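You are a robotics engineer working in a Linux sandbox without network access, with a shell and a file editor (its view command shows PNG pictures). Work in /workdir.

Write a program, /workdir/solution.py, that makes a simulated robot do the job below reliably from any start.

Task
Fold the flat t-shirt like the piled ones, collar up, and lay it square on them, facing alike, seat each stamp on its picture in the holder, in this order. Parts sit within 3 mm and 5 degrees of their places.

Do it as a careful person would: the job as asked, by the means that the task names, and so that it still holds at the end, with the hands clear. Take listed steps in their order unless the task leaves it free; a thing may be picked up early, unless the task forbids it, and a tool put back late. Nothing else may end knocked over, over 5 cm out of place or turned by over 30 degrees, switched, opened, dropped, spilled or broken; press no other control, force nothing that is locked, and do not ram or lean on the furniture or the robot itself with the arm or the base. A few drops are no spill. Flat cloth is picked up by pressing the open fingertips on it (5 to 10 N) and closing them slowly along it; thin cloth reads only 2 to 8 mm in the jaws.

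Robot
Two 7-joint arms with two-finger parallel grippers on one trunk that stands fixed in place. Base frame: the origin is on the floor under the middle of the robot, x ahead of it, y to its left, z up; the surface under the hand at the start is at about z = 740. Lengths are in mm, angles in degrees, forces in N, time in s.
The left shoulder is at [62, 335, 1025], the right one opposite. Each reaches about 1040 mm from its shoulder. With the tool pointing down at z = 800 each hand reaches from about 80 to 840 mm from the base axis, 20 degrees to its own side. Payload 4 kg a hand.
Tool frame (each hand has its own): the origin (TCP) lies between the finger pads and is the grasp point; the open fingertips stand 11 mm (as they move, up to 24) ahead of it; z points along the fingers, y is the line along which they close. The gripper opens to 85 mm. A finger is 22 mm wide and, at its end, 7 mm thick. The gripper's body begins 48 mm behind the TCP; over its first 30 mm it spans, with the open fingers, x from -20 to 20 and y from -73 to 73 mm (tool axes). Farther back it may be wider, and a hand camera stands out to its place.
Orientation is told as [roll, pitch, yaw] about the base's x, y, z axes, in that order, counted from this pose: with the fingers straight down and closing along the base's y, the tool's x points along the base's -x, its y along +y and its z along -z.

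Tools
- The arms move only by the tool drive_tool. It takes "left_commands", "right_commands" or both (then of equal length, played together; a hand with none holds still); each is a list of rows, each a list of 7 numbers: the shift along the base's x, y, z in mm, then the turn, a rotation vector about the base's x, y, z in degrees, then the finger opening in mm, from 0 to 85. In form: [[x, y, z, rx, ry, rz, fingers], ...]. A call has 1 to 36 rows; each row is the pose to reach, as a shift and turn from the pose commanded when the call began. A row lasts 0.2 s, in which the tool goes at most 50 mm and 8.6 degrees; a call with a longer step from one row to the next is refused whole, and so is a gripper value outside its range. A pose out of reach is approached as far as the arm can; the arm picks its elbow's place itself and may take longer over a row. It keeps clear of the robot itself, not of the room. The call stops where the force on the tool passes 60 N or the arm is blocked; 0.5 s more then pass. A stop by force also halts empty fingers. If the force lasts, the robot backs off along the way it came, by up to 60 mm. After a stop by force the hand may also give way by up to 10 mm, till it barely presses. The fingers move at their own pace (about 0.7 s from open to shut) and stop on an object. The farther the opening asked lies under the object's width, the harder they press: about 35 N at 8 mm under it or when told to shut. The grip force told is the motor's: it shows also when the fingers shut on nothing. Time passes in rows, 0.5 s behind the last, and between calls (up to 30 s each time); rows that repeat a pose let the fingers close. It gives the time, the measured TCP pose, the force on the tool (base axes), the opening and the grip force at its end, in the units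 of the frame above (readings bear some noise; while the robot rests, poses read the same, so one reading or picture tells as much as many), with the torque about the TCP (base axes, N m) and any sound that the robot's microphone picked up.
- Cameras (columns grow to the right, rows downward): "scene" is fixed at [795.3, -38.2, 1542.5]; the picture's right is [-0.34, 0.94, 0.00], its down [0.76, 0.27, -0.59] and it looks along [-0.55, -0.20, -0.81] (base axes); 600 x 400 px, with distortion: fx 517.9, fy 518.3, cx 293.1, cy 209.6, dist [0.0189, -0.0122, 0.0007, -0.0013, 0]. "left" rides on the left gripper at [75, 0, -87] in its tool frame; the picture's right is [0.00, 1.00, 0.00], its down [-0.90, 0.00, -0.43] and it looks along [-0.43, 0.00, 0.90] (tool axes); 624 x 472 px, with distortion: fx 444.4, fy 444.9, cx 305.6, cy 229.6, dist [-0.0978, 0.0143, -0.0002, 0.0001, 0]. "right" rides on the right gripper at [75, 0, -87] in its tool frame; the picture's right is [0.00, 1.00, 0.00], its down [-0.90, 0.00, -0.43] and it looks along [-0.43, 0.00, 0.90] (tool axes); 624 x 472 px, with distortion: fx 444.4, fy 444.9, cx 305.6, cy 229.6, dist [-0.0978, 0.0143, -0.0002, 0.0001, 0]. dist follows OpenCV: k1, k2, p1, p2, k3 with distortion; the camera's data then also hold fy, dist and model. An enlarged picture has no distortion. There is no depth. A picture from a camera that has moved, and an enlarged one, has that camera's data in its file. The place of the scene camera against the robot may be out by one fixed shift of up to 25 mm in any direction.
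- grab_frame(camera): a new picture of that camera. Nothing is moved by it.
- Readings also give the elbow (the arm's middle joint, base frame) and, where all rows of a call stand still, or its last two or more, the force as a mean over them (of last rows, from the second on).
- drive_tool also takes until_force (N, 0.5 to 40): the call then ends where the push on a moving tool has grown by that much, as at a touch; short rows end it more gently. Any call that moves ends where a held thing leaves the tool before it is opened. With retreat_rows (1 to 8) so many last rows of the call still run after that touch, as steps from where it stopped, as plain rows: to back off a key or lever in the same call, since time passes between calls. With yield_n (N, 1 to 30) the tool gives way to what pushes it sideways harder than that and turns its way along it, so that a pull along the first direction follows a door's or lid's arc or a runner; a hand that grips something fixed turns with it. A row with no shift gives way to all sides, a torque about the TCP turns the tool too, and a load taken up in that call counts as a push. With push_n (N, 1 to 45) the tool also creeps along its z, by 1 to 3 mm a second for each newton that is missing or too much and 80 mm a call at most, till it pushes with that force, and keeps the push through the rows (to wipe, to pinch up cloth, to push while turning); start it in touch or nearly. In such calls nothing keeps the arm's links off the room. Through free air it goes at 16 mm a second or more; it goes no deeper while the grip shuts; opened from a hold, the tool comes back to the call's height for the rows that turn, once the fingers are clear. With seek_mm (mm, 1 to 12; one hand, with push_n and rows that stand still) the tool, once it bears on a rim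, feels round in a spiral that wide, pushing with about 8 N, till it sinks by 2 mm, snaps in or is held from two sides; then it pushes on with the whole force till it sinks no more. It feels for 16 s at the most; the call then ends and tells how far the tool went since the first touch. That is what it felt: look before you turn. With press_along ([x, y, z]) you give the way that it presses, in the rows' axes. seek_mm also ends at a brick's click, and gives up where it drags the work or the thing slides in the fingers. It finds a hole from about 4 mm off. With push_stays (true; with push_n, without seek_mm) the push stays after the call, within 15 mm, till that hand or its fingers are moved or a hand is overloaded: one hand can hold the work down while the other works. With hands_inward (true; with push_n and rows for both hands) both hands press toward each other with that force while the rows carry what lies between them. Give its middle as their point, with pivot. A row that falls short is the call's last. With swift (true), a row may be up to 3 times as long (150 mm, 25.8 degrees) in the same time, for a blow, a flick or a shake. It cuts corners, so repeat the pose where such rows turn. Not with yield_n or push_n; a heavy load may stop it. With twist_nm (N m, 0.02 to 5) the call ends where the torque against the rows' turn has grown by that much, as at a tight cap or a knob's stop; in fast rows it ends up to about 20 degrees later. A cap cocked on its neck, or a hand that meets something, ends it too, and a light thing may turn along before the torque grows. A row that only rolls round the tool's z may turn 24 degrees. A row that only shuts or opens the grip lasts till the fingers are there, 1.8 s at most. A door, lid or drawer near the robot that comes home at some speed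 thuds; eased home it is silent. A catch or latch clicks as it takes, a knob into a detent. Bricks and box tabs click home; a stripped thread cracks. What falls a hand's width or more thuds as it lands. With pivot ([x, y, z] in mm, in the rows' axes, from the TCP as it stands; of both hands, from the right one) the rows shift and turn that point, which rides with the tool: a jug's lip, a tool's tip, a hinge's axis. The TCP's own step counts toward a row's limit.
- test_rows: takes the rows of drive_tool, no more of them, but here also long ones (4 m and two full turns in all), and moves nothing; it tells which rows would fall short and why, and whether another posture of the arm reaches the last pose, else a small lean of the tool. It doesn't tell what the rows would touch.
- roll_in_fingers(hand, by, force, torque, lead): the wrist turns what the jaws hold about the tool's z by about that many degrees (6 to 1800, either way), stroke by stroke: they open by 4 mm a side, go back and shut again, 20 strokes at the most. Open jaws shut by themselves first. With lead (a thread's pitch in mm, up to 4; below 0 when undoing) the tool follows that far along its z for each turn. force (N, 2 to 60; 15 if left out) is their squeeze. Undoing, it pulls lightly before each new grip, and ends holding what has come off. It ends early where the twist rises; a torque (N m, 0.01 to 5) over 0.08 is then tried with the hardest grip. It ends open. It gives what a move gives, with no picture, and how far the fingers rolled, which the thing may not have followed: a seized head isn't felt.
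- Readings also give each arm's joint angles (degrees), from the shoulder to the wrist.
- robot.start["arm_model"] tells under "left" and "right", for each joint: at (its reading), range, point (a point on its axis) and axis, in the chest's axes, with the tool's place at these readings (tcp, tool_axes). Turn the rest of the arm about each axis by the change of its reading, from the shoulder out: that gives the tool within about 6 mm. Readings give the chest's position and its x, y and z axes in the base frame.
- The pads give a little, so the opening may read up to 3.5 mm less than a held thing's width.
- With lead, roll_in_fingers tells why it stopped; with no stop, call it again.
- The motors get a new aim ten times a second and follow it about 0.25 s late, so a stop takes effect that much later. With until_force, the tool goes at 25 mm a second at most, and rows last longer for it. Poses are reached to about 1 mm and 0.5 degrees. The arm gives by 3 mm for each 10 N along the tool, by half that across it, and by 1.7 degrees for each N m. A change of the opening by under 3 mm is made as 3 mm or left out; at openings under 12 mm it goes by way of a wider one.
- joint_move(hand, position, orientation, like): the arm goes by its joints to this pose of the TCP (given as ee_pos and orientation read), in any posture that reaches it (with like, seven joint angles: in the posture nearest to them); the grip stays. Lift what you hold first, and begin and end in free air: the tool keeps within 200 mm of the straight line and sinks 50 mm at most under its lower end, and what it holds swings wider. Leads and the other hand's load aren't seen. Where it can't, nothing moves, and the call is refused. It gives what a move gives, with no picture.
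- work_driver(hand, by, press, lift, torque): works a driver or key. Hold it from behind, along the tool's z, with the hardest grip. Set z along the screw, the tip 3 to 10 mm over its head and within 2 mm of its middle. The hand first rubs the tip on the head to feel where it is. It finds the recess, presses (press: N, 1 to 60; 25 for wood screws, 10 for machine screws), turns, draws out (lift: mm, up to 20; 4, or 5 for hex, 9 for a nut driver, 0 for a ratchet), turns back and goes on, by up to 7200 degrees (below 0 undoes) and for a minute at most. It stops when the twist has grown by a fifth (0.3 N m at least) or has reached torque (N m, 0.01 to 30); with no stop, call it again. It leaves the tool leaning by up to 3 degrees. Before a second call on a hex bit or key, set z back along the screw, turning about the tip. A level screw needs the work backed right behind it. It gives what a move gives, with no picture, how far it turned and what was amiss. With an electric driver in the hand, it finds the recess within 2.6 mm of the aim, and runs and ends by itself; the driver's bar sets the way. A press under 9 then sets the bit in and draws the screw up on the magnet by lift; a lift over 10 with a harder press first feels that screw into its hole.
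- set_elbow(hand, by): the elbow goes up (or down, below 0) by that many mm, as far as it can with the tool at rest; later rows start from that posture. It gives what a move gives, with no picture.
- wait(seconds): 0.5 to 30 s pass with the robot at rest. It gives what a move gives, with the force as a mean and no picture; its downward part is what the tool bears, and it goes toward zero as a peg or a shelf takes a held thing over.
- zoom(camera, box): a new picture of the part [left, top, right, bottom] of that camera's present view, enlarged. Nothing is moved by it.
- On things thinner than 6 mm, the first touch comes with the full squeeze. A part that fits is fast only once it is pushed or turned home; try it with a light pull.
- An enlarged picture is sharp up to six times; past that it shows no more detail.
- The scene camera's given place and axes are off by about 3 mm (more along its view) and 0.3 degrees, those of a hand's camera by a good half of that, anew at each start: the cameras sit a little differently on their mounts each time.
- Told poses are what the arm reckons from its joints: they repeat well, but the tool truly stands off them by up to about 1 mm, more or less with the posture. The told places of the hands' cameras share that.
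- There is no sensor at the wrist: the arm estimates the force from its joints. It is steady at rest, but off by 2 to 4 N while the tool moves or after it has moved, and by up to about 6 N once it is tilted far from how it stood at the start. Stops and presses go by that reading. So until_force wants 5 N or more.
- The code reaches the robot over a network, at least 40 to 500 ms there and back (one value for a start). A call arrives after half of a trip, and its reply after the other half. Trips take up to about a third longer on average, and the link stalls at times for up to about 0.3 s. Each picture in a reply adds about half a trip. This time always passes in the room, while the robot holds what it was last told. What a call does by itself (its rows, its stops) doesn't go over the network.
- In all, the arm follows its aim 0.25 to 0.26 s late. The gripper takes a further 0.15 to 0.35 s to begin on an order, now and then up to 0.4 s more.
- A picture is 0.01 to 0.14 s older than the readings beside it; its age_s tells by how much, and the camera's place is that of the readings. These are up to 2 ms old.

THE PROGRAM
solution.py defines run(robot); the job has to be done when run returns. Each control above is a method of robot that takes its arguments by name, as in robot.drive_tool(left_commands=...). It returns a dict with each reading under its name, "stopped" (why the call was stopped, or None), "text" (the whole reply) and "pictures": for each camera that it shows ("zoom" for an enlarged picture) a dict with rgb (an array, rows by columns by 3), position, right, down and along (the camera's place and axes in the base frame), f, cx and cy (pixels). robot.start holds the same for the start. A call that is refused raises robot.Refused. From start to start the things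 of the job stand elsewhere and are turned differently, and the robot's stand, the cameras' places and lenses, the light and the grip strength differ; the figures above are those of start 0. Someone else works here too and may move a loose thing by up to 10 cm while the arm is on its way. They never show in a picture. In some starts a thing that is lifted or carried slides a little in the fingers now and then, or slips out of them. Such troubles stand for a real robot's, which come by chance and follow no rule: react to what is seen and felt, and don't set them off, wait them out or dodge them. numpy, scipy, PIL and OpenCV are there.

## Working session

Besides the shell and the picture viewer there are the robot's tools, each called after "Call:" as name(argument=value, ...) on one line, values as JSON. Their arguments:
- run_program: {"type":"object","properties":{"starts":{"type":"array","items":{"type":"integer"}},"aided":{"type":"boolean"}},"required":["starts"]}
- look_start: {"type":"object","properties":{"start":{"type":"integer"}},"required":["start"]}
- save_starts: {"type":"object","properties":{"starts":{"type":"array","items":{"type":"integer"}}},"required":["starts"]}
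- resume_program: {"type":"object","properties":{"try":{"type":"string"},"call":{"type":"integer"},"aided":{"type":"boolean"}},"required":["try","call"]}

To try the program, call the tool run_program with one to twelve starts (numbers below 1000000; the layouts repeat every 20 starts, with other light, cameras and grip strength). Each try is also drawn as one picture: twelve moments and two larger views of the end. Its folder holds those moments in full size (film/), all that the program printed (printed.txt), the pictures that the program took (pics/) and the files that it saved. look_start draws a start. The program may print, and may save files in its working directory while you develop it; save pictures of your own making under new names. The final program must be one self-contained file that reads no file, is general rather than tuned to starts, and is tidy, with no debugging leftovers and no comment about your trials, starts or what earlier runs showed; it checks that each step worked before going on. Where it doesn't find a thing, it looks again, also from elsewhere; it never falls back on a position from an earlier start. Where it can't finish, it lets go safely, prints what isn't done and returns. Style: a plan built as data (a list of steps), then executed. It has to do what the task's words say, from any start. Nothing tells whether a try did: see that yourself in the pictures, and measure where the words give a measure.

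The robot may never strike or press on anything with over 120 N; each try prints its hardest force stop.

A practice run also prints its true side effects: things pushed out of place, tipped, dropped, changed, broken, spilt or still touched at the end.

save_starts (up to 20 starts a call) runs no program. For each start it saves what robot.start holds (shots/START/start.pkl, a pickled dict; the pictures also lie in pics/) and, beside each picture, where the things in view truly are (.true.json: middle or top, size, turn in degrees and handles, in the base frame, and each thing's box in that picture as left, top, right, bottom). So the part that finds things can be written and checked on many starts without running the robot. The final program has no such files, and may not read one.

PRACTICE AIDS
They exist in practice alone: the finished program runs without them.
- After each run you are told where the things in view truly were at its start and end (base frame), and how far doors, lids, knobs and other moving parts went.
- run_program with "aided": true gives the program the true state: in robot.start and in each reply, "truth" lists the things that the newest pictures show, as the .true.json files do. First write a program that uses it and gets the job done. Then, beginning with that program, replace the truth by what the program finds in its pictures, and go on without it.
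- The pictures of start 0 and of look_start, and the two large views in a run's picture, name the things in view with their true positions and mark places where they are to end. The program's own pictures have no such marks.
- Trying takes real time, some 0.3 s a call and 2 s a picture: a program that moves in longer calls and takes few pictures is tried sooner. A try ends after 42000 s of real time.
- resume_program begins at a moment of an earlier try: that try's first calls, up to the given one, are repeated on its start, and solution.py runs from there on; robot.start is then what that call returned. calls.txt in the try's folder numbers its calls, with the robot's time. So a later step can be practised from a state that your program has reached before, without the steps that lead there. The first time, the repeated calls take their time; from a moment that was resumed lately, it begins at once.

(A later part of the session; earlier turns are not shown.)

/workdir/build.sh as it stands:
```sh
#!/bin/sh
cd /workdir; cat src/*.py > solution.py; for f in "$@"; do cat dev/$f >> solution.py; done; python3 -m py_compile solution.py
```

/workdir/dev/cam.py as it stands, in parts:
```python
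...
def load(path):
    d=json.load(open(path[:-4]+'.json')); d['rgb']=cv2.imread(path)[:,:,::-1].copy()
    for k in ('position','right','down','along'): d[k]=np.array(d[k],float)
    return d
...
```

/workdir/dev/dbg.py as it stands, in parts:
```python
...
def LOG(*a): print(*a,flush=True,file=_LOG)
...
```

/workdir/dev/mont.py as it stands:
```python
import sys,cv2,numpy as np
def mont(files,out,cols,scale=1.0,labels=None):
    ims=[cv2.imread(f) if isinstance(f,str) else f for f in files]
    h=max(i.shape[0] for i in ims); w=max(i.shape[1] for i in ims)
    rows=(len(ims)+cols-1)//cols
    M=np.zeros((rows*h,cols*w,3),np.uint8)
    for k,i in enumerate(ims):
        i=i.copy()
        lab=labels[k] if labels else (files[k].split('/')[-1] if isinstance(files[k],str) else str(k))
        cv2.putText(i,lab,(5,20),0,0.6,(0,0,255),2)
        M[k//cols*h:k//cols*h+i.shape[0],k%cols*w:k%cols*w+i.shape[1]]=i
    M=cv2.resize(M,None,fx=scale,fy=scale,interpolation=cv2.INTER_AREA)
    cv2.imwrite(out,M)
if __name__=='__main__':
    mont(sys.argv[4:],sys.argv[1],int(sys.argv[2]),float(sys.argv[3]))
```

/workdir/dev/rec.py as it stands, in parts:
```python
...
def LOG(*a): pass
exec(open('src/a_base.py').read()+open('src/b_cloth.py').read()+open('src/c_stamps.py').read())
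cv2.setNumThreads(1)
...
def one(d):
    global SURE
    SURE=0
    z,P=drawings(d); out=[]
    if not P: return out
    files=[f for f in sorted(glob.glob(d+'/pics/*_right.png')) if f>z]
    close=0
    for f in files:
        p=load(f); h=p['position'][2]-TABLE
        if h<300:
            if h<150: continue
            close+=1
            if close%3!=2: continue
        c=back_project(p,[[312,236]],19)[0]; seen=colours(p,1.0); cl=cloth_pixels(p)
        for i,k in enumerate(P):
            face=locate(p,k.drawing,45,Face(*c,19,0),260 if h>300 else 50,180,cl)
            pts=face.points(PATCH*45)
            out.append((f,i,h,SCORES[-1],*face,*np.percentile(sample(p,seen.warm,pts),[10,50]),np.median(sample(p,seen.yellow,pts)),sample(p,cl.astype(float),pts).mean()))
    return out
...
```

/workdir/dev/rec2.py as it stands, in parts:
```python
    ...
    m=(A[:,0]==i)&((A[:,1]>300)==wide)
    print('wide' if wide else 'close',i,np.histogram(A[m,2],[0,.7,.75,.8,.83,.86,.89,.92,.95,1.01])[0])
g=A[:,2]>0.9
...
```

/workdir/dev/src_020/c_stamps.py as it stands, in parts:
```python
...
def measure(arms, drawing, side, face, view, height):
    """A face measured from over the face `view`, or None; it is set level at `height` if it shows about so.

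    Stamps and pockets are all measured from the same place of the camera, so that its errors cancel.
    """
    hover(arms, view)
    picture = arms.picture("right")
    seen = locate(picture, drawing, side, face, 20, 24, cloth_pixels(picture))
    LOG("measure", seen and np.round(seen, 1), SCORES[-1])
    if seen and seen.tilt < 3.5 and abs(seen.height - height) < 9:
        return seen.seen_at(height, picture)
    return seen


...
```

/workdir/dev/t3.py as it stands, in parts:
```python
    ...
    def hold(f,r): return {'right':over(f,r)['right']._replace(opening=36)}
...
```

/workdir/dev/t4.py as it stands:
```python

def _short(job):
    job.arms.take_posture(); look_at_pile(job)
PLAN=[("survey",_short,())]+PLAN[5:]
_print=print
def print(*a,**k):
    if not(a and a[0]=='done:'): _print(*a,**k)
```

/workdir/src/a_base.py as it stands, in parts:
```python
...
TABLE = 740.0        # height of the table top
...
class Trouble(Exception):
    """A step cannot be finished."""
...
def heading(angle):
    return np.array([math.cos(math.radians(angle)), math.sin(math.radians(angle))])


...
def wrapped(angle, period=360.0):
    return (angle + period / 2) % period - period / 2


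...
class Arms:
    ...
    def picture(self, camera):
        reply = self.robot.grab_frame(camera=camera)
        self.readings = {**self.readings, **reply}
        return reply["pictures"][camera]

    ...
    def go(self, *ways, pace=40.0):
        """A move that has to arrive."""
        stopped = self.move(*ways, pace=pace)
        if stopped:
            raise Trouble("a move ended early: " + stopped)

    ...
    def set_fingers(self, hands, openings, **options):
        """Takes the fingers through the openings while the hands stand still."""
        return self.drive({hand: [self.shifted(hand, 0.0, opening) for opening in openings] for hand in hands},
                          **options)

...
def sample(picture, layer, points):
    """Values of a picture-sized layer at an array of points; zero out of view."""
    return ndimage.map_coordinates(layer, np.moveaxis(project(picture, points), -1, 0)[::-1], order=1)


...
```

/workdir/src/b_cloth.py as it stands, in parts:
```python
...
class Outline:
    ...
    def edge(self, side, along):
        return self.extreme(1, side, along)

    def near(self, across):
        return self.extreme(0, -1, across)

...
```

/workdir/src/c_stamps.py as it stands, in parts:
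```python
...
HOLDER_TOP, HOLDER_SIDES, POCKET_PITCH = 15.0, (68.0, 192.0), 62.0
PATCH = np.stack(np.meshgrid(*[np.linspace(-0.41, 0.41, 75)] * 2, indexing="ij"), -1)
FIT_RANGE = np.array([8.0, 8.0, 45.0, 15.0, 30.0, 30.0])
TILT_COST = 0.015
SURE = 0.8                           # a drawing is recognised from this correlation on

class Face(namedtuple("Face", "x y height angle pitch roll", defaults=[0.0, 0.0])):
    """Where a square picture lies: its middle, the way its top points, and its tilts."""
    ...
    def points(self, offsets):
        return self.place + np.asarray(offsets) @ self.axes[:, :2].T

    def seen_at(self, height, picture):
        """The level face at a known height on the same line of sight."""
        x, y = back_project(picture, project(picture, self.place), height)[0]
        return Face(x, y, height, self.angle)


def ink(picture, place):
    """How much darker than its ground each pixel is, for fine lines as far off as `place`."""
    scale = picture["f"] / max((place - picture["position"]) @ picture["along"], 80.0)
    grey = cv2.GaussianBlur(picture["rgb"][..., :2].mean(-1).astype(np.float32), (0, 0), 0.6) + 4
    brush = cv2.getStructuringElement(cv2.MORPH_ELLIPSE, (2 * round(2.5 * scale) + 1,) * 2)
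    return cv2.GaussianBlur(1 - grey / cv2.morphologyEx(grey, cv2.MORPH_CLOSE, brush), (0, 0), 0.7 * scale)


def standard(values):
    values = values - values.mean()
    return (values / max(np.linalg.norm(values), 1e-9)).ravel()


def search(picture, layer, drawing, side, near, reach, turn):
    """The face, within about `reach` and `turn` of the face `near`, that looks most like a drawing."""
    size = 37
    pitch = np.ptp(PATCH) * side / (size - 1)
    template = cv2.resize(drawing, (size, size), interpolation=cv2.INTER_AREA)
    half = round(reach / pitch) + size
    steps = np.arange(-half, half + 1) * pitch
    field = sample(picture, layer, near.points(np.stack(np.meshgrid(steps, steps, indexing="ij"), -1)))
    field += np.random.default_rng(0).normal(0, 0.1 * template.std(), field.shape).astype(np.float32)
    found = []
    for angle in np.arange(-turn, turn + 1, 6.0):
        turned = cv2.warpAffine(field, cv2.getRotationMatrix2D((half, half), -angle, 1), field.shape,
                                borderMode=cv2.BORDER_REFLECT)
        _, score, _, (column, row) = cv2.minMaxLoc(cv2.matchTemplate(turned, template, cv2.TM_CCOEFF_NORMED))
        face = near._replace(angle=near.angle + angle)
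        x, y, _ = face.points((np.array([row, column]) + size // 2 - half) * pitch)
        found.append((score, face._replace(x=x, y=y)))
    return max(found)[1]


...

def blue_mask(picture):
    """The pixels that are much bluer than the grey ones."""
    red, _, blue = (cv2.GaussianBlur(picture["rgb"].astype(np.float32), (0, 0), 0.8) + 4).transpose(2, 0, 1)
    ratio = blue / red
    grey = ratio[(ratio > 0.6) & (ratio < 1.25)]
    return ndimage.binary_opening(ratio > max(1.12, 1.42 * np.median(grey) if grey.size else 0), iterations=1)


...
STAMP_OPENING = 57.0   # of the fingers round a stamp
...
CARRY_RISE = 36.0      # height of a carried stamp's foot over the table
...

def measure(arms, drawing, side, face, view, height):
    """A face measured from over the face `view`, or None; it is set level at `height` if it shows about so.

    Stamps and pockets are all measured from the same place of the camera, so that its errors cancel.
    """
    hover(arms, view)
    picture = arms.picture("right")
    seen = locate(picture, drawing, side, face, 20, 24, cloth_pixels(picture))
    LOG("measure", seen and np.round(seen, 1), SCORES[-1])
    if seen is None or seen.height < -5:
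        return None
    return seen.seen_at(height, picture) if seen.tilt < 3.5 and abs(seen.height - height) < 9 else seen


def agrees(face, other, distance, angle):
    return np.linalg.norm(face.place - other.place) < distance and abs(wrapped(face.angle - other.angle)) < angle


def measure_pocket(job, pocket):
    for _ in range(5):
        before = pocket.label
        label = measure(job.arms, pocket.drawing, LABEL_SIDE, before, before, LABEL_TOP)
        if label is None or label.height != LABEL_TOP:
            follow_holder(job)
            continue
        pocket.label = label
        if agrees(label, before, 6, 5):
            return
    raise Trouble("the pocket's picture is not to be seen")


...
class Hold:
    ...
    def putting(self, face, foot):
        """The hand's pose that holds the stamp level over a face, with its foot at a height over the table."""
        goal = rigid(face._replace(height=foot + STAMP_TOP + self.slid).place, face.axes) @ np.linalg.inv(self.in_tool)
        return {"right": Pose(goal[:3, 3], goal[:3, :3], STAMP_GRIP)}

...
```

```bash
cd /workdir; python3 - <<'E'
p='src/c_stamps.py'; s=open(p).read()
s=s.replace('''    """How much darker than its ground each pixel is, for fine lines as far off as `place`."""''','''    """How much darker than its surroundings each pixel is, for fine lines as far off as `place`."""''')
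s=s.replace('''    return cv2.GaussianBlur(1 - grey / cv2.morphologyEx(grey, cv2.MORPH_CLOSE, brush), (0, 0), 0.7 * scale)
''','''    lines = 1 - grey / cv2.morphologyEx(grey, cv2.MORPH_CLOSE, brush)
    return cv2.GaussianBlur(lines, (0, 0), 0.7 * scale) - cv2.GaussianBlur(lines, (0, 0), 3.0 * scale)
''')
open(p,'w').write(s)
E
OMP_NUM_THREADS=1 OPENBLAS_NUM_THREADS=1 python3 dev/rec.py 016 021 022 023; sed -i 's/^sel=.*T=\[\]$/sel=[r for r in R if 0.7<r[3]<0.93]; sel.sort(key=lambda r:r[3]); T=[]/; s/\[0,.7,.75,.8,.83,.86,.89,.92,.95,1.01\]/[0,.6,.65,.7,.75,.8,.85,.9,.95,1.01]/' dev/rec2.py; python3 dev/rec2.py | grep -E "wide|close|^[0-9]"; python3 - <<'E'
import pickle,numpy as np
a=pickle.load(open('/workdir/dev/rec0.pkl','rb')); b=pickle.load(open('/workdir/dev/rec.pkl','rb'))
d=np.array([np.subtract(y[4:10],x[4:10]) for x,y in zip(a,b) if x[3]>.94 and y[3]>.85 and x[2]<300])
d[:,3]=(d[:,3]+180)%360-180
print('close diff p50/p98',np.percentile(np.abs(d),[50,98],axis=0).round(2))
print('lost',[(x[0][5:],x[1],x[3],y[3]) for x,y in zip(a,b) if x[3]>.92 and y[3]<.85])
print('won',[(x[0][5:],x[1],x[3],y[3]) for x,y in zip(a,b) if x[3]<.9 and y[3]>.85])
E
```

```text
957
wide 0 [ 3  9  0  0  3  2  2  1 49]
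wide 1 [ 0  2  2  2  5  1  2 15 40]
wide 2 [ 0  0  0  0  0  0  1  0 68]
close 0 [ 23 110   6   3  11   0   0   1  96]
close 1 [  5  90  29  14   1   1   0   8 102]
close 2 [  9  38  66  30   3   1   1   0 102]
62
close diff p50/p98 [[0.01 0.15 0.25 0.04 0.09 0.15]
 [0.09 0.82 1.46 0.16 0.48 0.9 ]]
lost [('016_start12/pics/017_right.png', 1, 1.0, 0.71), ('016_start15/pics/020_right.png', 1, 1.0, 0.61), ('016_start17/pics/035_right.png', 0, 0.94, 0.82), ('016_start17/pics/038_right.png', 2, 0.97, 0.71), ('016_start17/pics/065_right.png', 1, 1.0, 0.6), ('016_start19/pics/039_right.png', 0, 0.99, 0.61), ('016_start19/pics/055_right.png', 1, 1.0, 0.67), ('016_start19/pics/083_right.png', 1, 1.0, 0.6), ('016_start5/pics/018_right.png', 1, 1.0, 0.61), ('021_start20/pics/094_right.png', 1, 1.0, 0.8), ('021_start21/pics/091_right.png', 1, 1.0, 0.62), ('021_start22/pics/116_right.png', 1, 1.0, 0.62), ('021_start22/pics/130_right.png', 2, 1.0, 0.67), ('021_start25/pics/129_right.png', 0, 0.98, 0.62), ('021_start27/pics/091_right.png', 0, 0.99, 0.61), ('021_start28/pics/092_right.png', 0, 0.99, 0.6), ('021_start29/pics/094_right.png', 1, 0.99, 0.64), ('021_start31/pics/096_right.png', 1, 1.0, 0.7), ('021_start44/pics/093_right.png', 1, 1.0, 0.61), ('022_start104/pics/091_right.png', 1, 1.0, 0.62), ('022_start40/pics/093_right.png', 1, 1.0, 0.65), ('022_start48/pics/093_right.png', 1, 1.0, 0.61), ('022_start60/pics/093_right.png', 1, 1.0, 0.66), ('022_start60/pics/119_right.png', 1, 1.0, 0.66), ('022_start64/pics/111_right.png', 2, 0.94, 0.84), ('022_start68/pics/092_right.png', 1, 1.0, 0.61), ('022_start68/pics/107_right.png', 1, 1.0, 0.61), ('022_start80/pics/094_right.png', 1, 1.0, 0.61), ('022_start80/pics/109_right.png', 1, 1.0, 0.69), ('023_start12/pics/017_right.png', 1, 1.0,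 0.66), ('023_start17/pics/018_right.png', 1, 1.0, 0.63), ('023_start19/pics/018_right.png', 1, 1.0, 0.67), ('023_start35/pics/059_right.png', 2, 1.0, 0.68), ('023_start44/pics/018_right.png', 1, 1.0, 0.62), ('023_start60/pics/018_right.png', 1, 1.0, 0.6), ('023_start64/pics/018_right.png', 1, 0.99, 0.62), ('023_start64/pics/081_right.png', 2, 0.99, 0.74), ('023_start68/pics/018_right.png', 1, 1.0, 0.61), ('023_start80/pics/018_right.png', 1, 1.0, 0.61)]
won [('021_start21/pics/112_right.png', 1, 0.86, 0.99), ('021_start21/pics/146_right.png', 2, 0.71, 1.0), ('021_start29/pics/094_right.png', 0, 0.67, 0.99), ('021_start44/pics/157_right.png', 2, 0.73, 0.89), ('022_start137/pics/133_right.png', 2, 0.77, 1.0), ('022_start60/pics/178_right.png', 2, 0.75, 0.98), ('022_start68/pics/142_right.png', 0, 0.89, 0.89), ('022_start68/pics/171_right.png', 2, 0.74, 0.98), ('022_start88/pics/143_right.png', 2, 0.74, 0.99), ('023_start14/pics/039_right.png', 1, 0.86, 0.98), ('023_start64/pics/018_right.png', 0, 0.69, 0.99)]
```

View /workdir/dev/m.jpg

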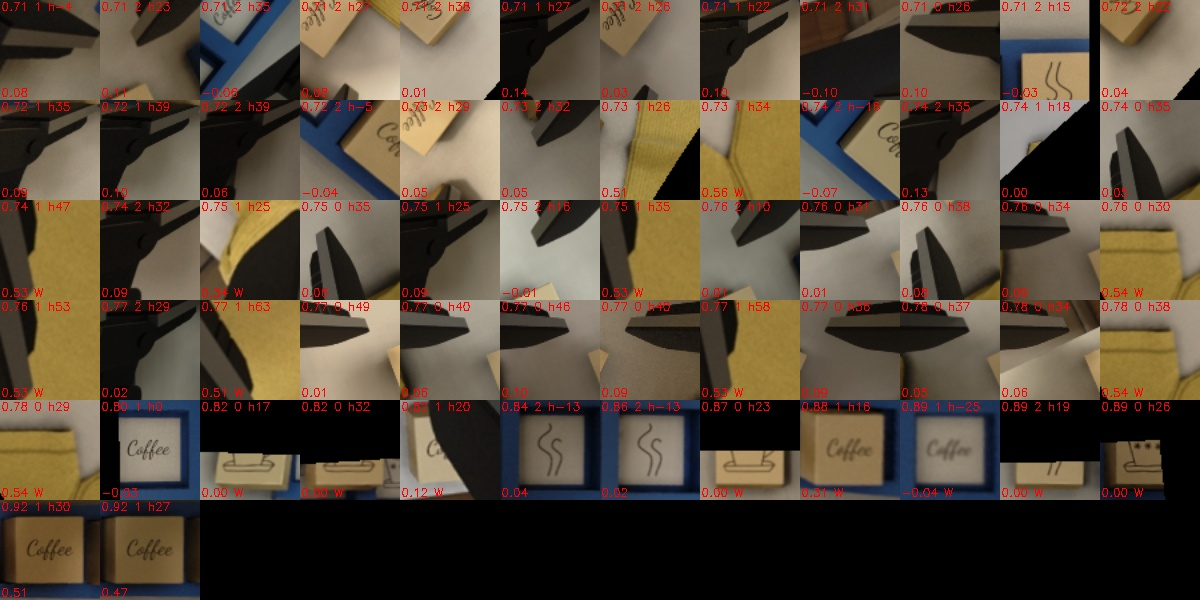

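```bash
cd /workdir; python3 - <<'E'
p='src/c_stamps.py'; s=open(p).read()
s=s.replace('''    """How much darker than its surroundings each pixel is, for fine lines as far off as `place`."""''','''    """How much darker than its ground each pixel is, for fine lines as far off as `place`."""''')
s=s.replace('''    lines = 1 - grey / cv2.morphologyEx(grey, cv2.MORPH_CLOSE, brush)
    return cv2.GaussianBlur(lines, (0, 0), 0.7 * scale) - cv2.GaussianBlur(lines, (0, 0), 3.0 * scale)
''','''    return cv2.GaussianBlur(1 - grey / cv2.morphologyEx(grey, cv2.MORPH_CLOSE, brush), (0, 0), 0.7 * scale)
''')
s=s.replace('''SURE = 0.8                           # a drawing is recognised from this correlation on''','''SURE = 0.65                          # a drawing is recognised from this likeness on''')
a=s.index('def search('); b=s.index('def blue_mask')
s=s[:a]+'''def likeness(patch, drawing):
    """The correlation of their fine detail, which tells a written word from a mere edge."""
    patch, drawing = (standard(layer - cv2.GaussianBlur(layer, (0, 0), 4)) for layer in (patch, drawing))
    return patch @ drawing


def agrees(face, other, distance, angle):
    return np.linalg.norm(face.place - other.place) < distance and abs(wrapped(face.angle - other.angle)) < angle


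def search(picture, layer, drawing, side, near, reach, turn):
    """A few different faces, within about `reach` and `turn` of the face `near`, that look most like a drawing."""
    size = 37
    pitch = np.ptp(PATCH) * side / (size - 1)
    template = cv2.resize(drawing, (size, size), interpolation=cv2.INTER_AREA)
    half = round(reach / pitch) + size
    steps = np.arange(-half, half + 1) * pitch
    field = sample(picture, layer, near.points(np.stack(np.meshgrid(steps, steps, indexing="ij"), -1)))
    field += np.random.default_rng(0).normal(0, 0.1 * template.std(), field.shape).astype(np.float32)
    found, best = [], []
    for angle in np.arange(-turn, turn + 1, 6.0):
        turned = cv2.warpAffine(field, cv2.getRotationMatrix2D((half, half), -angle, 1), field.shape,
                                borderMode=cv2.BORDER_REFLECT)
        _, score, _, (column, row) = cv2.minMaxLoc(cv2.matchTemplate(turned, template, cv2.TM_CCOEFF_NORMED))
        face = near._replace(angle=near.angle + angle)
        x, y, _ = face.points((np.array([row, column]) + size // 2 - half) * pitch)
        found.append((score, face._replace(x=x, y=y)))
    for _, face in sorted(found, reverse=True):
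        if not any(agrees(face, other, 15, 15) for other in best):
            best.append(face)
    return best[:6]


def refine(picture, layer, drawing, side, rough):
    """The face, near the face `rough`, on which the layer shows a drawing best."""
    u, v = PATCH[..., 0], PATCH[..., 1]
    shadings = [np.ones_like(drawing)] + [drawing * shade for shade in (1, u, v, u * u, u * v, v * v)]
    basis = np.linalg.qr(np.stack([shading.ravel() for shading in shadings], 1))[0]

    def face(figures):
        """The figures shift the face across the line of sight and along it, turn it and tilt it."""
        x, y, nearer, *turns = (figures - 1) * FIT_RANGE
        place = rough.place + [x, y, 0]
        sight = picture["position"] - place
        return Face(*(place + sight / sight[2] * nearer - [0, 0, TABLE]), *np.add(rough[3:], turns))

    def misfit(figures):
        """What the drawing, however it is shaded, leaves unexplained; a tilt has to earn its place."""
        seen = standard(sample(picture, layer, face(figures).points(PATCH * side)))
        return np.concatenate([seen - basis @ (basis.T @ seen), TILT_COST * (figures[4:] - 1) * FIT_RANGE[4:]])
    return face(optimize.least_squares(misfit, np.ones(6), diff_step=5e-3, bounds=(0, 2), max_nfev=30).x)


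def locate(picture, drawing, side, near, reach, turn, blind=False):
    """Finds a drawing on a square of the given side, apart from the `blind` pixels; None if it is not there."""
    layer = np.where(blind, 0, ink(picture, near.place))
    for rough in search(picture, layer, drawing, side, near, reach, turn):
        face = refine(picture, layer, drawing, side, rough)
        SCORES.append(round(float(likeness(sample(picture, layer, face.points(PATCH * side)), drawing)), 2))
        if face.height > LOWEST and likeness(sample(picture, layer, face.points(PATCH * side)), drawing) > SURE:
            return face
    return None

SCORES = []
LOWEST = -15


'''+s[b:]
old=s[s.index('def agrees(face, other, distance, angle):', s.index('def measure(')):s.index('def measure_pocket')]
s=s[:s.index('def measure(')]+s[s.index('def measure('):].replace(old,'')
s=s.replace('''    if seen is None or seen.height < -5:
        return None
    return seen.seen_at(height, picture) if seen.tilt < 3.5 and abs(seen.height - height) < 9 else seen
''','''    if seen and seen.tilt < 3.5 and abs(seen.height - height) < 9:
        return seen.seen_at(height, picture)
    return seen
''')
open(p,'w').write(s)
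p='dev/rec.py'; s=open(p).read()
s=s.replace('''    global SURE
    SURE=0
''','''    global SURE,LOWEST
    SURE=0.55; LOWEST=-99
''').replace('''            pts=face.points(PATCH*45)
''','''            if face is None: out.append((f,i,h,max(SCORES[-6:]),*c,19,0,0,0,0,0,0,0)); continue
            pts=face.points(PATCH*45)
''')
open(p,'w').write(s)
E
time OMP_NUM_THREADS=1 OPENBLAS_NUM_THREADS=1 python3 dev/rec.py 016 021 022 023; sed -i 's/^sel=.*T=\[\]$/sel=[r for r in R if 0.55<r[3]<0.85]; sel.sort(key=lambda r:r[3]); T=[]/; s/\[0,.6,.65,.7,.75,.8,.85,.9,.95,1.01\]/[0,.3,.4,.5,.55,.6,.7,.8,.9,1.01]/' dev/rec2.py; python3 dev/rec2.py | grep -E "wide|close|^[0-9]"; python3 - <<'E'
import pickle,numpy as np
a=pickle.load(open('/workdir/dev/rec0.pkl','rb')); b=pickle.load(open('/workdir/dev/rec.pkl','rb'))
print('lost',[(x[0][5:],x[1],x[3],y[3]) for x,y in zip(a,b) if x[3]>.92 and y[3]<.65])
print('won',len([1 for x,y in zip(a,b) if x[3]<.9 and y[3]>.65]))
print('wide stamp heights',np.percentile([y[6] for y in b if y[3]>.65 and y[2]>300 and y[11]>.07],[0,5,50,95,100]).round())
print('wide label heights',np.sort([y[6] for y in b if y[3]>.65 and y[2]>300 and y[11]<.07]).round())
print('close label heights',np.percentile([y[6] for y in b if y[3]>.65 and y[2]<300 and y[11]<.05],[0,5,50,95,100]).round())
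E
```

```text
957
wide 0 [ 0 14  1  2  0  1  1  0 50]
wide 1 [ 4  8  0  0  0  0  0  2 55]
wide 2 [ 0  2  0  0  0  0  0  0 67]
close 0 [ 44  95   2   0   0   0   0   0 109]
close 1 [ 72  21   6   0   0   0   1   1 149]
close 2 [ 84  51   3   0   0   0   1   0 111]
5
lost [('016_start17/pics/035_right.png', 0, 0.94, 0.5), ('022_start64/pics/108_right.png', 0, 0.93, 0.52)]
won 32
wide stamp heights [ 7. 17. 21. 26. 38.]
wide label heights [-26. -26. -26. -26. -26. -17.]
close label heights [-24. -16. -11.  -8.  -6.]
real	2m56.819s
user	5m48.215s
sys	0m1.799s
```

View /workdir/dev/m.jpg

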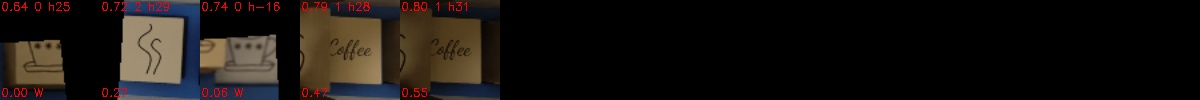

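```bash
cd /workdir; python3 - <<'E'
p='src/c_stamps.py'; s=open(p).read()
s=s.replace("if face.height > LOWEST and likeness","if face.height > 0 and likeness").replace("LOWEST = -15\n","")
open(p,'w').write(s)
open('dev/t7.py','w').write('''
# dev: let go of each stamp once at a random point of the carry
import os as _os
_rng=np.random.default_rng(int(_os.getcwd().split('start')[-1])); _dropped=set(); _carry=carry_stamp
def carry_stamp(job,pocket,hold):
    i=job.pockets.index(pocket)
    if i in _dropped: return _carry(job,pocket,hold)
    _dropped.add(i); arms=job.arms; label=pocket.label; go=arms.go; n=[0]
    others=[p.stamp for p in job.pockets if not p.filled and p is not pocket]
    if others and _rng.random()<0.3:
        o=others[_rng.integers(len(others))]; a=_rng.uniform(0,360)
        f=Face(*(o.spot+_rng.uniform(10,42)*heading(a)),0,pocket.stamp.angle+_rng.uniform(-15,15)); foot=CARRY_RISE
        arms.go(hold.putting(pocket.stamp,foot),hold.putting(f,foot),pace=25)
    else:
        d=_rng.uniform(0,(3-i)*POCKET_PITCH-5); f=Face(*label.points([_rng.uniform(-2,2),d])[:2],0,label.angle); foot=HOLDER_TOP+7
        arms.go(hold.putting(pocket.stamp,90),hold.putting(f,90),hold.putting(f,foot),pace=30)
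    LOG('DROP',i,np.round(f.spot-job.pockets[1].label.spot),foot)
    arms.set_fingers(['right'],[STAMP_OPENING]); raise Trouble('drop')
''')
E
./build.sh dbg.py t4.py t7.py
cat > dev/ss.py <<'E'
import sys,glob,re
for d in sorted(glob.glob(f'runs/{sys.argv[1]}_*')):
    print('==',d[5:])
    for l in open(d+'/dbg.txt'):
        if re.match('DROP|grasp|seek',l) or 'stopped' in l and 'insert' not in l: print('  ',l.strip()[:150])
E
```

```text
(no output)
```

Call:
run_program(starts=[60,3,6,11,10,7,16,2], aided=true)

```text
start 60: the program ran to its end; ended at 257 s after 170 calls; force stops 0; side effects: none; picture: runs/024_start60/film.png
truly, at the start (base frame, mm): stamped yellow t-shirt middle [465.0, 134.0, 742.0], its own corners (two of the hem, then the upper outer ends) [[227.0, 291.0, 742.0], [240.0, -41.0, 742.0], [590.0, -113.0, 743.0], [569.0, 391.0, 743.0]], the middle of its top edge [668.0, 143.0, 742.0], 100% lying open; wooden coffee stamp middle [284.0, -156.0, 749.0], turned -69.0 degrees; wooden cup stamp middle [356.0, -164.0, 749.0], turned -75.0 degrees; wooden steam stamp middle [457.0, -136.0, 749.0], turned -107.0 degrees; blue stamp holder middle [560.0, -350.0, 747.0], turned -90.0 degrees; brown ink cube middle [670.0, -400.0, 749.0], turned -90.0 degrees; folded yellow t-shirt middle [352.0, -352.0, 771.0], turned -93.0 degrees; folded yellow t-shirt middle [362.0, -353.0, 750.0], turned -96.0 degrees
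truly, at the end (base frame, mm): stamped yellow t-shirt middle [465.0, 134.0, 742.0], its own corners (two of the hem, then the upper outer ends) [[227.0, 291.0, 742.0], [240.0, -41.0, 742.0], [590.0, -113.0, 743.0], [569.0, 391.0, 743.0]], the middle of its top edge [668.0, 143.0, 742.0], 100% lying open; wooden coffee stamp middle [562.0, -350.0, 757.0], turned -91.0 degrees; wooden cup stamp middle [562.0, -412.0, 757.0], turned -92.0 degrees; wooden steam stamp middle [565.0, -288.0, 757.0], turned -92.0 degrees; folded yellow t-shirt middle [352.0, -352.0, 771.0], turned -93.0 degrees; folded yellow t-shirt middle [362.0, -353.0, 750.0], turned -96.0 degrees; blue stamp holder middle [563.0, -350.0, 747.0], turned -91.0 degrees; brown ink cube middle [670.0, -400.0, 749.0], turned -90.0 degrees
trying again: drop
trying again: drop
trying again: a move ended early: stopped in row 8 (right hand): the held thing left the tool; the commanded pose is now the measured one
trying again: the stamp has slipped

start 3: the program ran to its end; ended at 90 s after 48 calls; force stops 0; side effects: none; picture: runs/024_start3/film.png
truly, at the start (base frame, mm): stamped yellow t-shirt middle [618.0, 115.0, 742.0], its own corners (two of the hem, then the upper outer ends) [[382.0, 276.0, 742.0], [391.0, -57.0, 742.0], [739.0, -134.0, 742.0], [726.0, 370.0, 743.0]], the middle of its top edge [821.0, 120.0, 742.0], 100% lying open; wooden coffee stamp middle [372.0, -184.0, 749.0], turned -123.0 degrees; wooden cup stamp middle [460.0, -173.0, 749.0], turned -107.0 degrees; wooden steam stamp middle [550.0, -175.0, 749.0], turned -62.0 degrees; folded yellow t-shirt middle [465.0, -355.0, 771.0], turned -89.0 degrees; folded yellow t-shirt middle [475.0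, -351.0, 750.0], turned -91.0 degrees; blue stamp holder middle [660.0, -350.0, 747.0], turned -90.0 degrees; brown ink cube middle [770.0, -400.0, 749.0], turned -90.0 degrees
truly, at the end (base frame, mm): stamped yellow t-shirt middle [618.0, 115.0, 742.0], its own corners (two of the hem, then the upper outer ends) [[382.0, 276.0, 742.0], [391.0, -57.0, 742.0], [739.0, -134.0, 742.0], [726.0, 370.0, 743.0]], the middle of its top edge [821.0, 120.0, 742.0], 100% lying open; wooden coffee stamp middle [371.0, -184.0, 749.0], turned -123.0 degrees; wooden cup stamp middle [390.0, -221.0, 760.0], turned -123.0 degrees; wooden steam stamp middle [550.0, -175.0, 749.0], turned -62.0 degrees; folded yellow t-shirt middle [465.0, -355.0, 771.0], turned -89.0 degrees; folded yellow t-shirt middle [475.0, -351.0, 750.0], turned -91.0 degrees; blue stamp holder middle [660.0, -350.0, 747.0], turned -90.0 degrees
trying again: drop
stopped, since the stamp is not to be seen from close by
not done: seat the stamp of the right pocket; seat the stamp of the middle pocket; seat the stamp of the left pocket; check the stamps in the holder; take the hands clear

start 6: the program ran to its end; ended at 255 s after 168 calls; force stops 0; side effects: none; picture: runs/024_start6/film.png
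truly, at the start (base frame, mm): stamped yellow t-shirt middle [591.0, 140.0, 742.0], its own corners (two of the hem, then the upper outer ends) [[370.0, 320.0, 742.0], [350.0, -13.0, 742.0], [691.0, -119.0, 743.0], [720.0, 385.0, 743.0]], the middle of its top edge [794.0, 128.0, 742.0], 100% lying open; wooden coffee stamp middle [366.0, -186.0, 749.0], turned -71.0 degrees; wooden cup stamp middle [435.0, -152.0, 749.0], turned -93.0 degrees; wooden steam stamp middle [546.0, -167.0, 749.0], turned -73.0 degrees; folded yellow t-shirt middle [458.0, -348.0, 771.0], turned -89.0 degrees; folded yellow t-shirt middle [468.0, -344.0, 750.0], turned -92.0 degrees; blue stamp holder middle [660.0, -350.0, 747.0], turned -90.0 degrees; brown ink cube middle [770.0, -400.0, 749.0], turned -90.0 degrees
truly, at the end (base frame, mm): stamped yellow t-shirt middle [591.0, 140.0, 742.0], its own corners (two of the hem, then the upper outer ends) [[370.0, 320.0, 742.0], [350.0, -13.0, 742.0], [691.0, -119.0, 743.0], [720.0, 385.0, 743.0]], the middle of its top edge [794.0, 128.0, 742.0], 100% lying open; wooden coffee stamp middle [661.0, -350.0, 757.0], turned -91.0 degrees; wooden cup stamp middle [660.0, -412.0, 757.0], turned -91.0 degrees; wooden steam stamp middle [661.0, -288.0, 757.0], turned -90.0 degrees; folded yellow t-shirt middle [458.0, -348.0, 771.0], turned -89.0 degrees; folded yellow t-shirt middle [468.0, -344.0, 750.0], turned -92.0 degrees; blue stamp holder middle [660.0, -350.0, 747.0], turned -90.0 degrees
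trying again: drop
trying again: drop
trying again: drop

start 11: the program ran to its end; ended at 71 s after 40 calls; force stops 0; side effects: none; picture: runs/024_start11/film.png
truly, at the start (base frame, mm): stamped yellow t-shirt middle [481.0, 20.0, 742.0], its own corners (two of the hem, then the upper outer ends) [[249.0, 187.0, 742.0], [250.0, -146.0, 742.0], [596.0, -232.0, 743.0], [596.0, 273.0, 743.0]], the middle of its top edge [684.0, 20.0, 742.0], 100% lying open; wooden coffee stamp middle [288.0, -182.0, 749.0], turned -112.0 degrees; wooden cup stamp middle [368.0, -222.0, 749.0], turned -92.0 degrees; wooden steam stamp middle [451.0, -185.0, 749.0], turned -74.0 degrees; folded yellow t-shirt middle [355.0, -395.0, 771.0], turned -93.0 degrees; folded yellow t-shirt middle [365.0, -395.0, 750.0], turned -96.0 degrees; blue stamp holder middle [560.0, -400.0, 747.0], turned -90.0 degrees; brown ink cube middle [670.0, -450.0, 749.0], turned -90.0 degrees
truly, at the end (base frame, mm): stamped yellow t-shirt middle [481.0, 20.0, 742.0], its own corners (two of the hem, then the upper outer ends) [[249.0, 187.0, 742.0], [250.0, -146.0, 742.0], [596.0, -232.0, 743.0], [596.0, 273.0, 743.0]], the middle of its top edge [684.0, 20.0, 742.0], 100% lying open; wooden coffee stamp middle [288.0, -182.0, 749.0], turned -112.0 degrees; wooden cup stamp middle [445.0, -223.0, 761.0], turned -84.0 degrees; wooden steam stamp middle [451.0, -185.0, 749.0], turned -74.0 degrees
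trying again: drop
stopped, since a stamp is not to be seen
not done: seat the stamp of the right pocket; seat the stamp of the middle pocket; seat the stamp of the left pocket; check the stamps in the holder; take the hands clear

start 10: the program ran to its end; ended at 219 s after 126 calls; force stops 0; side effects: none; picture: runs/024_start10/film.png
truly, at the start (base frame, mm): stamped yellow t-shirt middle [581.0, 70.0, 742.0], its own corners (two of the hem, then the upper outer ends) [[349.0, 237.0, 742.0], [350.0, -96.0, 742.0], [696.0, -182.0, 743.0], [696.0, 323.0, 743.0]], the middle of its top edge [784.0, 70.0, 742.0], 100% lying open; wooden coffee stamp middle [348.0, -139.0, 749.0], turned -85.0 degrees; wooden cup stamp middle [425.0, -146.0, 749.0], turned -100.0 degrees; wooden steam stamp middle [544.0, -186.0, 749.0], turned -110.0 degrees; folded yellow t-shirt middle [447.0, -357.0, 771.0], turned -91.0 degrees; folded yellow t-shirt middle [458.0, -356.0, 750.0], turned -94.0 degrees; blue stamp holder middle [660.0, -350.0, 747.0], turned -90.0 degrees
truly, at the end (base frame, mm): stamped yellow t-shirt middle [589.0, 65.0, 742.0], its own corners (two of the hem, then the upper outer ends) [[351.0, 219.0, 742.0], [368.0, -113.0, 742.0], [714.0, -180.0, 741.0], [693.0, 322.0, 743.0]], the middle of its top edge [788.0, 74.0, 742.0], 100% lying open; wooden coffee stamp middle [348.0, -139.0, 749.0], turned -85.0 degrees; wooden cup stamp middle [664.0, -174.0, 752.0], turned -89.0 degrees; wooden steam stamp middle [544.0, -186.0, 749.0], turned -110.0 degrees; blue stamp holder middle [658.0, -350.0, 747.0], turned -89.0 degrees; brown ink cube middle [770.0, -400.0, 749.0], turned -90.0 degrees; folded yellow t-shirt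 middle [447.0, -357.0, 771.0], turned -91.0 degrees; folded yellow t-shirt middle [458.0, -356.0, 750.0], turned -94.0 degrees
trying again: drop
stopped, since the stamp could not be seated
not done: seat the stamp of the right pocket; seat the stamp of the middle pocket; seat the stamp of the left pocket; check the stamps in the holder; take the hands clear

start 7: the program ran to its end; ended at 158 s after 93 calls; force stops 0; side effects: none; picture: runs/024_start7/film.png
truly, at the start (base frame, mm): stamped yellow t-shirt middle [516.0, 130.0, 742.0], its own corners (two of the hem, then the upper outer ends) [[276.0, 283.0, 742.0], [294.0, -49.0, 742.0], [644.0, -116.0, 743.0], [617.0, 388.0, 743.0]], the middle of its top edge [719.0, 141.0, 742.0], 100% lying open; wooden coffee stamp middle [324.0, -187.0, 749.0], turned -81.0 degrees; wooden cup stamp middle [393.0, -164.0, 749.0], turned -81.0 degrees; wooden steam stamp middle [477.0, -127.0, 749.0], turned -92.0 degrees; folded yellow t-shirt middle [390.0, -349.0, 771.0], turned -88.0 degrees; blue stamp holder middle [610.0, -350.0, 747.0], turned -90.0 degrees; folded yellow t-shirt middle [400.0, -344.0, 750.0], turned -91.0 degrees; brown ink cube middle [720.0, -400.0, 749.0], turned -90.0 degrees
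truly, at the end (base frame, mm): stamped yellow t-shirt middle [516.0, 130.0, 742.0], its own corners (two of the hem, then the upper outer ends) [[276.0, 283.0, 742.0], [294.0, -49.0, 742.0], [644.0, -116.0, 743.0], [617.0, 388.0, 743.0]], the middle of its top edge [719.0, 141.0, 742.0], 100% lying open; wooden coffee stamp middle [483.0, -25.0, 752.0], turned 74.0 degrees; wooden cup stamp middle [610.0, -413.0, 757.0], turned -90.0 degrees; wooden steam stamp middle [477.0, -127.0, 749.0], turned -92.0 degrees
trying again: drop
trying again: drop
stopped, since a stamp is not to be seen
not done: seat the stamp of the middle pocket; seat the stamp of the left pocket; check the stamps in the holder; take the hands clear

start 16: the program ran to its end; ended at 301 s after 182 calls; force stops 0; side effects: none; picture: runs/024_start16/film.png
truly, at the start (base frame, mm): stamped yellow t-shirt middle [518.0, 141.0, 742.0], its own corners (two of the hem, then the upper outer ends) [[290.0, 311.0, 742.0], [284.0, -21.0, 742.0], [628.0, -113.0, 743.0], [637.0, 391.0, 743.0]], the middle of its top edge [721.0, 137.0, 742.0], 100% lying open; wooden coffee stamp middle [311.0, -168.0, 749.0], turned -76.0 degrees; wooden cup stamp middle [397.0, -143.0, 749.0], turned -69.0 degrees; wooden steam stamp middle [515.0, -126.0, 749.0], turned -93.0 degrees; folded yellow t-shirt middle [396.0, -346.0, 771.0], turned -88.0 degrees; folded yellow t-shirt middle [406.0, -342.0, 750.0], turned -91.0 degrees; blue stamp holder middle [610.0, -350.0, 747.0], turned -90.0 degrees; brown ink cube middle [720.0, -400.0, 749.0], turned -90.0 degrees
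truly, at the end (base frame, mm): stamped yellow t-shirt middle [518.0, 141.0, 742.0], its own corners (two of the hem, then the upper outer ends) [[290.0, 311.0, 742.0], [284.0, -21.0, 742.0], [628.0, -113.0, 743.0], [637.0, 391.0, 743.0]], the middle of its top edge [721.0, 137.0, 742.0], 100% lying open; wooden coffee stamp middle [609.0, -350.0, 757.0], turned -89.0 degrees; wooden cup stamp middle [609.0, -412.0, 757.0], turned -90.0 degrees; wooden steam stamp middle [608.0, -288.0, 757.0], turned -90.0 degrees; folded yellow t-shirt middle [396.0, -346.0, 771.0], turned -88.0 degrees; folded yellow t-shirt middle [406.0, -342.0, 750.0], turned -91.0 degrees; blue stamp holder middle [609.0, -350.0, 747.0], turned -90.0 degrees; brown ink cube middle [720.0, -400.0, 749.0], turned -90.0 degrees
trying again: drop
trying again: drop
trying again: drop

start 2: the program ran to its end; ended at 73 s after 38 calls; force stops 0; side effects: none; picture: runs/024_start2/film.png
truly, at the start (base frame, mm): stamped yellow t-shirt middle [481.0, 70.0, 742.0], its own corners (two of the hem, then the upper outer ends) [[249.0, 237.0, 742.0], [250.0, -96.0, 742.0], [596.0, -182.0, 743.0], [596.0, 323.0, 743.0]], the middle of its top edge [684.0, 70.0, 742.0], 100% lying open; wooden coffee stamp middle [276.0, -163.0, 749.0], turned -91.0 degrees; wooden cup stamp middle [361.0, -182.0, 749.0], turned -90.0 degrees; wooden steam stamp middle [466.0, -166.0, 749.0], turned -100.0 degrees; folded yellow t-shirt middle [359.0, -340.0, 771.0], turned -97.0 degrees; blue stamp holder middle [560.0, -350.0, 747.0], turned -90.0 degrees; folded yellow t-shirt middle [369.0, -344.0, 750.0], turned -100.0 degrees; brown ink cube middle [670.0, -400.0, 749.0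], turned -90.0 degrees
truly, at the end (base frame, mm): stamped yellow t-shirt middle [481.0, 70.0, 742.0], its own corners (two of the hem, then the upper outer ends) [[249.0, 237.0, 742.0], [250.0, -96.0, 742.0], [596.0, -182.0, 743.0], [596.0, 323.0, 743.0]], the middle of its top edge [684.0, 70.0, 742.0], 100% lying open; wooden coffee stamp middle [276.0, -163.0, 749.0], turned -90.0 degrees; wooden cup stamp middle [284.0, -158.0, 768.0], turned -83.0 degrees; wooden steam stamp middle [466.0, -166.0, 749.0], turned -100.0 degrees
trying again: drop
stopped, since a stamp is not to be seen
not done: seat the stamp of the right pocket; seat the stamp of the middle pocket; seat the stamp of the left pocket; check the stamps in the holder; take the hands clear
```

```bash
cd /workdir; for s in 3 11 2 7; do echo "== $s"; awk '/DROP/{c++} c>=('$s'==7?2:1)' runs/024_start$s/dbg.txt | grep -v "find_sta" | cut -c1-130 | head -24; done; echo == 10;  awk '/DROP/{c++} c>=1' runs/024_start10/dbg.txt | grep -E "^(measure|grasp|DROP)" | head -16
```

```text
== 3
DROP 0 [-280.  139.] 36.0
  #carry_st t44 w41 r 380 -212 781 F -0 3 1 op 57.2 E 230 -214 1392 j7 64 
  #set_down t45 w41 r 380 -212 781 F -0 3 1 op 57.2 E 230 -214 1392 j7 64 
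  #set_down t46 w42 r 380 -212 826 F 2 2 1 op 57.2 E 192 -230 1412 j7 59 
  #hover t48 w44 r 461 -171 811 F -2 1 1 op 57.2 E 249 -195 1376 j7 69 
measure None 0.21
  #hover t56 w54 r 392 -226 812 F 1 4 1 op 57.2 E 309 -172 1325 j7 5 
measure None 0.14
  #hover t63 w60 r 391 -226 811 F 1 3 0 op 56.8 E 308 -169 1324 j7 4 
measure None 0.15
  #hover t70 w66 r 391 -226 811 F -1 1 -2 op 57.2 E 309 -168 1323 j7 5 
measure None 0.14
  #hover t78 w73 r 390 -224 813 F -0 4 1 op 57.2 E 306 -161 1322 j7 5 
measure None 0.15
  #hover t87 w80 r 391 -225 813 F -0 2 2 op 57.2 E 307 -157 1319 j7 6 
measure None 0.13
== 11
DROP 0 [-118.  208.] 36.0
  #carry_st t48 w43 r 443 -191 781 F 1 0 0 op 57.0 E 257 -190 1369 j7 81 
  #set_down t49 w43 r 443 -191 781 F 1 0 0 op 57.0 E 257 -190 1369 j7 81 
  #set_down t50 w44 r 443 -192 826 F 1 0 -1 op 57.0 E 227 -203 1390 j7 77 
  #hover t52 w46 r 366 -223 812 F 1 -0 -1 op 57.0 E 196 -227 1409 j7 88 
measure None 0.08
== 2
DROP 0 [-279.  176.] 36.0
  #carry_st t48 w41 r 284 -169 781 F 0 -0 1 op 56.8 E 175 -201 1409 j7 81 
  #set_down t49 w41 r 284 -169 781 F 0 -0 1 op 56.8 E 175 -201 1409 j7 81 
  #set_down t51 w42 r 284 -169 827 F -0 -1 -0 op 56.8 E 131 -234 1428 j7 73 
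  #hover t52 w43 r 358 -182 811 F -0 0 1 op 56.8 E 186 -205 1406 j7 83 
measure None 0.03
== 7
DROP 1 [-143.  258.] 36.0
  #carry_st t131 w111 r 467 -91 781 F -1 -1 0 op 57.1 E 268 -160 1349 j7 66 
  #set_down t132 w112 r 467 -91 781 F -1 -1 0 op 57.1 E 268 -160 1349 j7 66 
  #set_down t134 w113 r 468 -91 826 F 2 0 -3 op 57.1 E 245 -171 1368 j7 66 
  #hover t136 w114 r 325 -185 811 F 2 2 -1 op 57.1 E 178 -236 1418 j7 81 
measure None 0.1
== 10
DROP 0 [  2. -25.] 22.0
measure None 0.05
measure [ 657.9 -368.    33.1    0.4    0.1  -12.3] 0.97
measure [ 657.6 -368.2   32.3    0.3   -0.3  -16.2] 0.99
grasp [ 658. -368.   32.    0.    0.    0.] False
measure None 0.06
measure [ 655.7 -287.9   25.8   -0.1    0.    -0.4] 0.99
measure [ 655.6 -288.    26.    -0.2    0.    -0.1] 0.99
grasp [ 656. -288.   26.   -0.    0.    0.] False
measure None 0.17
measure [ 663.5 -189.3   20.4   -1.4   -0.5    6.6] 0.99
grasp [ 663. -189.   20.   -1.    0.    0.] False
measure [ 661.2 -176.4   19.8    1.9    0.2    4.6] 0.99
grasp [ 661. -176.   20.    2.    0.    0.] False
measure [ 661.6 -177.5   19.9   -0.2   -0.6    5.3] 0.99
grasp [ 662. -177.   20.   -0.    0.    0.] False
```

```bash
cd /workdir; pick(){ ls runs/024_start$1/pics/*_right.png | tail -$2 | head -1; }; python3 dev/mont.py dev/m.jpg 3 0.66 $(pick 3 2) $(pick 3 1) $(pick 11 6) $(pick 2 6) $(pick 7 6) $(pick 10 1); awk '/DROP/{c++} c>=1' runs/024_start10/dbg.txt | grep -v find_sta | cut -c1-150 | sed -n 9,36p
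```

```text
  #hover t76 w65 r 658 -368 825 F -2 0 2 op 56.8 E 381 -309 1296 j7 104 
measure [ 657.6 -368.2   32.3    0.3   -0.3  -16.2] 0.99
grasp [ 658. -368.   32.    0.    0.    0.] False
  #grip_sta t78 w66 r 658 -368 790 F -0 -0 3 op 56.8 E 393 -310 1282 j7 104 
  #grip_sta t80 w67 r 657 -368 758 F -0 1 3 op 56.8 E 403 -308 1267 j7 105 
  #grip_sta t81 w68 r 657 -368 758 F -0 1 4 op 44.8 E 403 -308 1267 j7 105 
  #set_down t84 w70 r 662 -200 773 F 0 -0 3 op 36.0 E 389 -215 1261 j7 88 stopped in row 9 (right hand): the held thing left the tool; the commanded p
  #set_down t85 w71 r 662 -200 773 F 1 -0 2 op 56.8 E 389 -216 1262 j7 88 
  #set_down t87 w72 r 662 -200 818 F -1 0 2 op 56.8 E 376 -221 1281 j7 87 
  #hover t89 w73 r 657 -369 825 F 1 0 4 op 56.8 E 381 -308 1296 j7 104 
measure None 0.06
  #hover t103 w83 r 653 -290 812 F -1 1 2 op 56.8 E 377 -266 1294 j7 96 
measure [ 655.7 -287.9   25.8   -0.1    0.    -0.4] 0.99
  #hover t105 w85 r 656 -286 820 F -1 0 1 op 56.8 E 376 -265 1295 j7 96 
measure [ 655.6 -288.    26.    -0.2    0.    -0.1] 0.99
grasp [ 656. -288.   26.   -0.    0.    0.] False
  #grip_sta t106 w86 r 655 -288 782 F -2 2 4 op 56.8 E 388 -263 1280 j7 96 
  #grip_sta t108 w87 r 656 -288 752 F -2 1 4 op 56.8 E 399 -266 1265 j7 96 
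  #grip_sta t110 w88 r 656 -288 753 F -2 0 3 op 44.8 E 399 -267 1266 j7 97 
  #set_down t112 w92 r 662 -177 773 F -1 0 2 op 36.0 E 388 -205 1257 j7 85 stopped in row 6 (right hand): the held thing left the tool; the commanded 
  #set_down t114 w94 r 662 -177 773 F -2 0 2 op 56.8 E 388 -206 1258 j7 85 
  #set_down t115 w94 r 662 -177 819 F 0 0 1 op 56.8 E 375 -212 1277 j7 84 
  #hover t117 w95 r 656 -288 819 F -1 -0 2 op 56.8 E 377 -269 1294 j7 95 
measure None 0.17
  #hover t131 w106 r 663 -188 813 F -1 1 3 op 56.8 E 377 -214 1276 j7 86 
measure [ 663.5 -189.3   20.4   -1.4   -0.5    6.6] 0.99
grasp [ 663. -189.   20.   -1.    0.    0.] False
  #grip_sta t132 w107 r 663 -189 777 F -1 1 3 op 56.8 E 388 -210 1260 j7 85 
```

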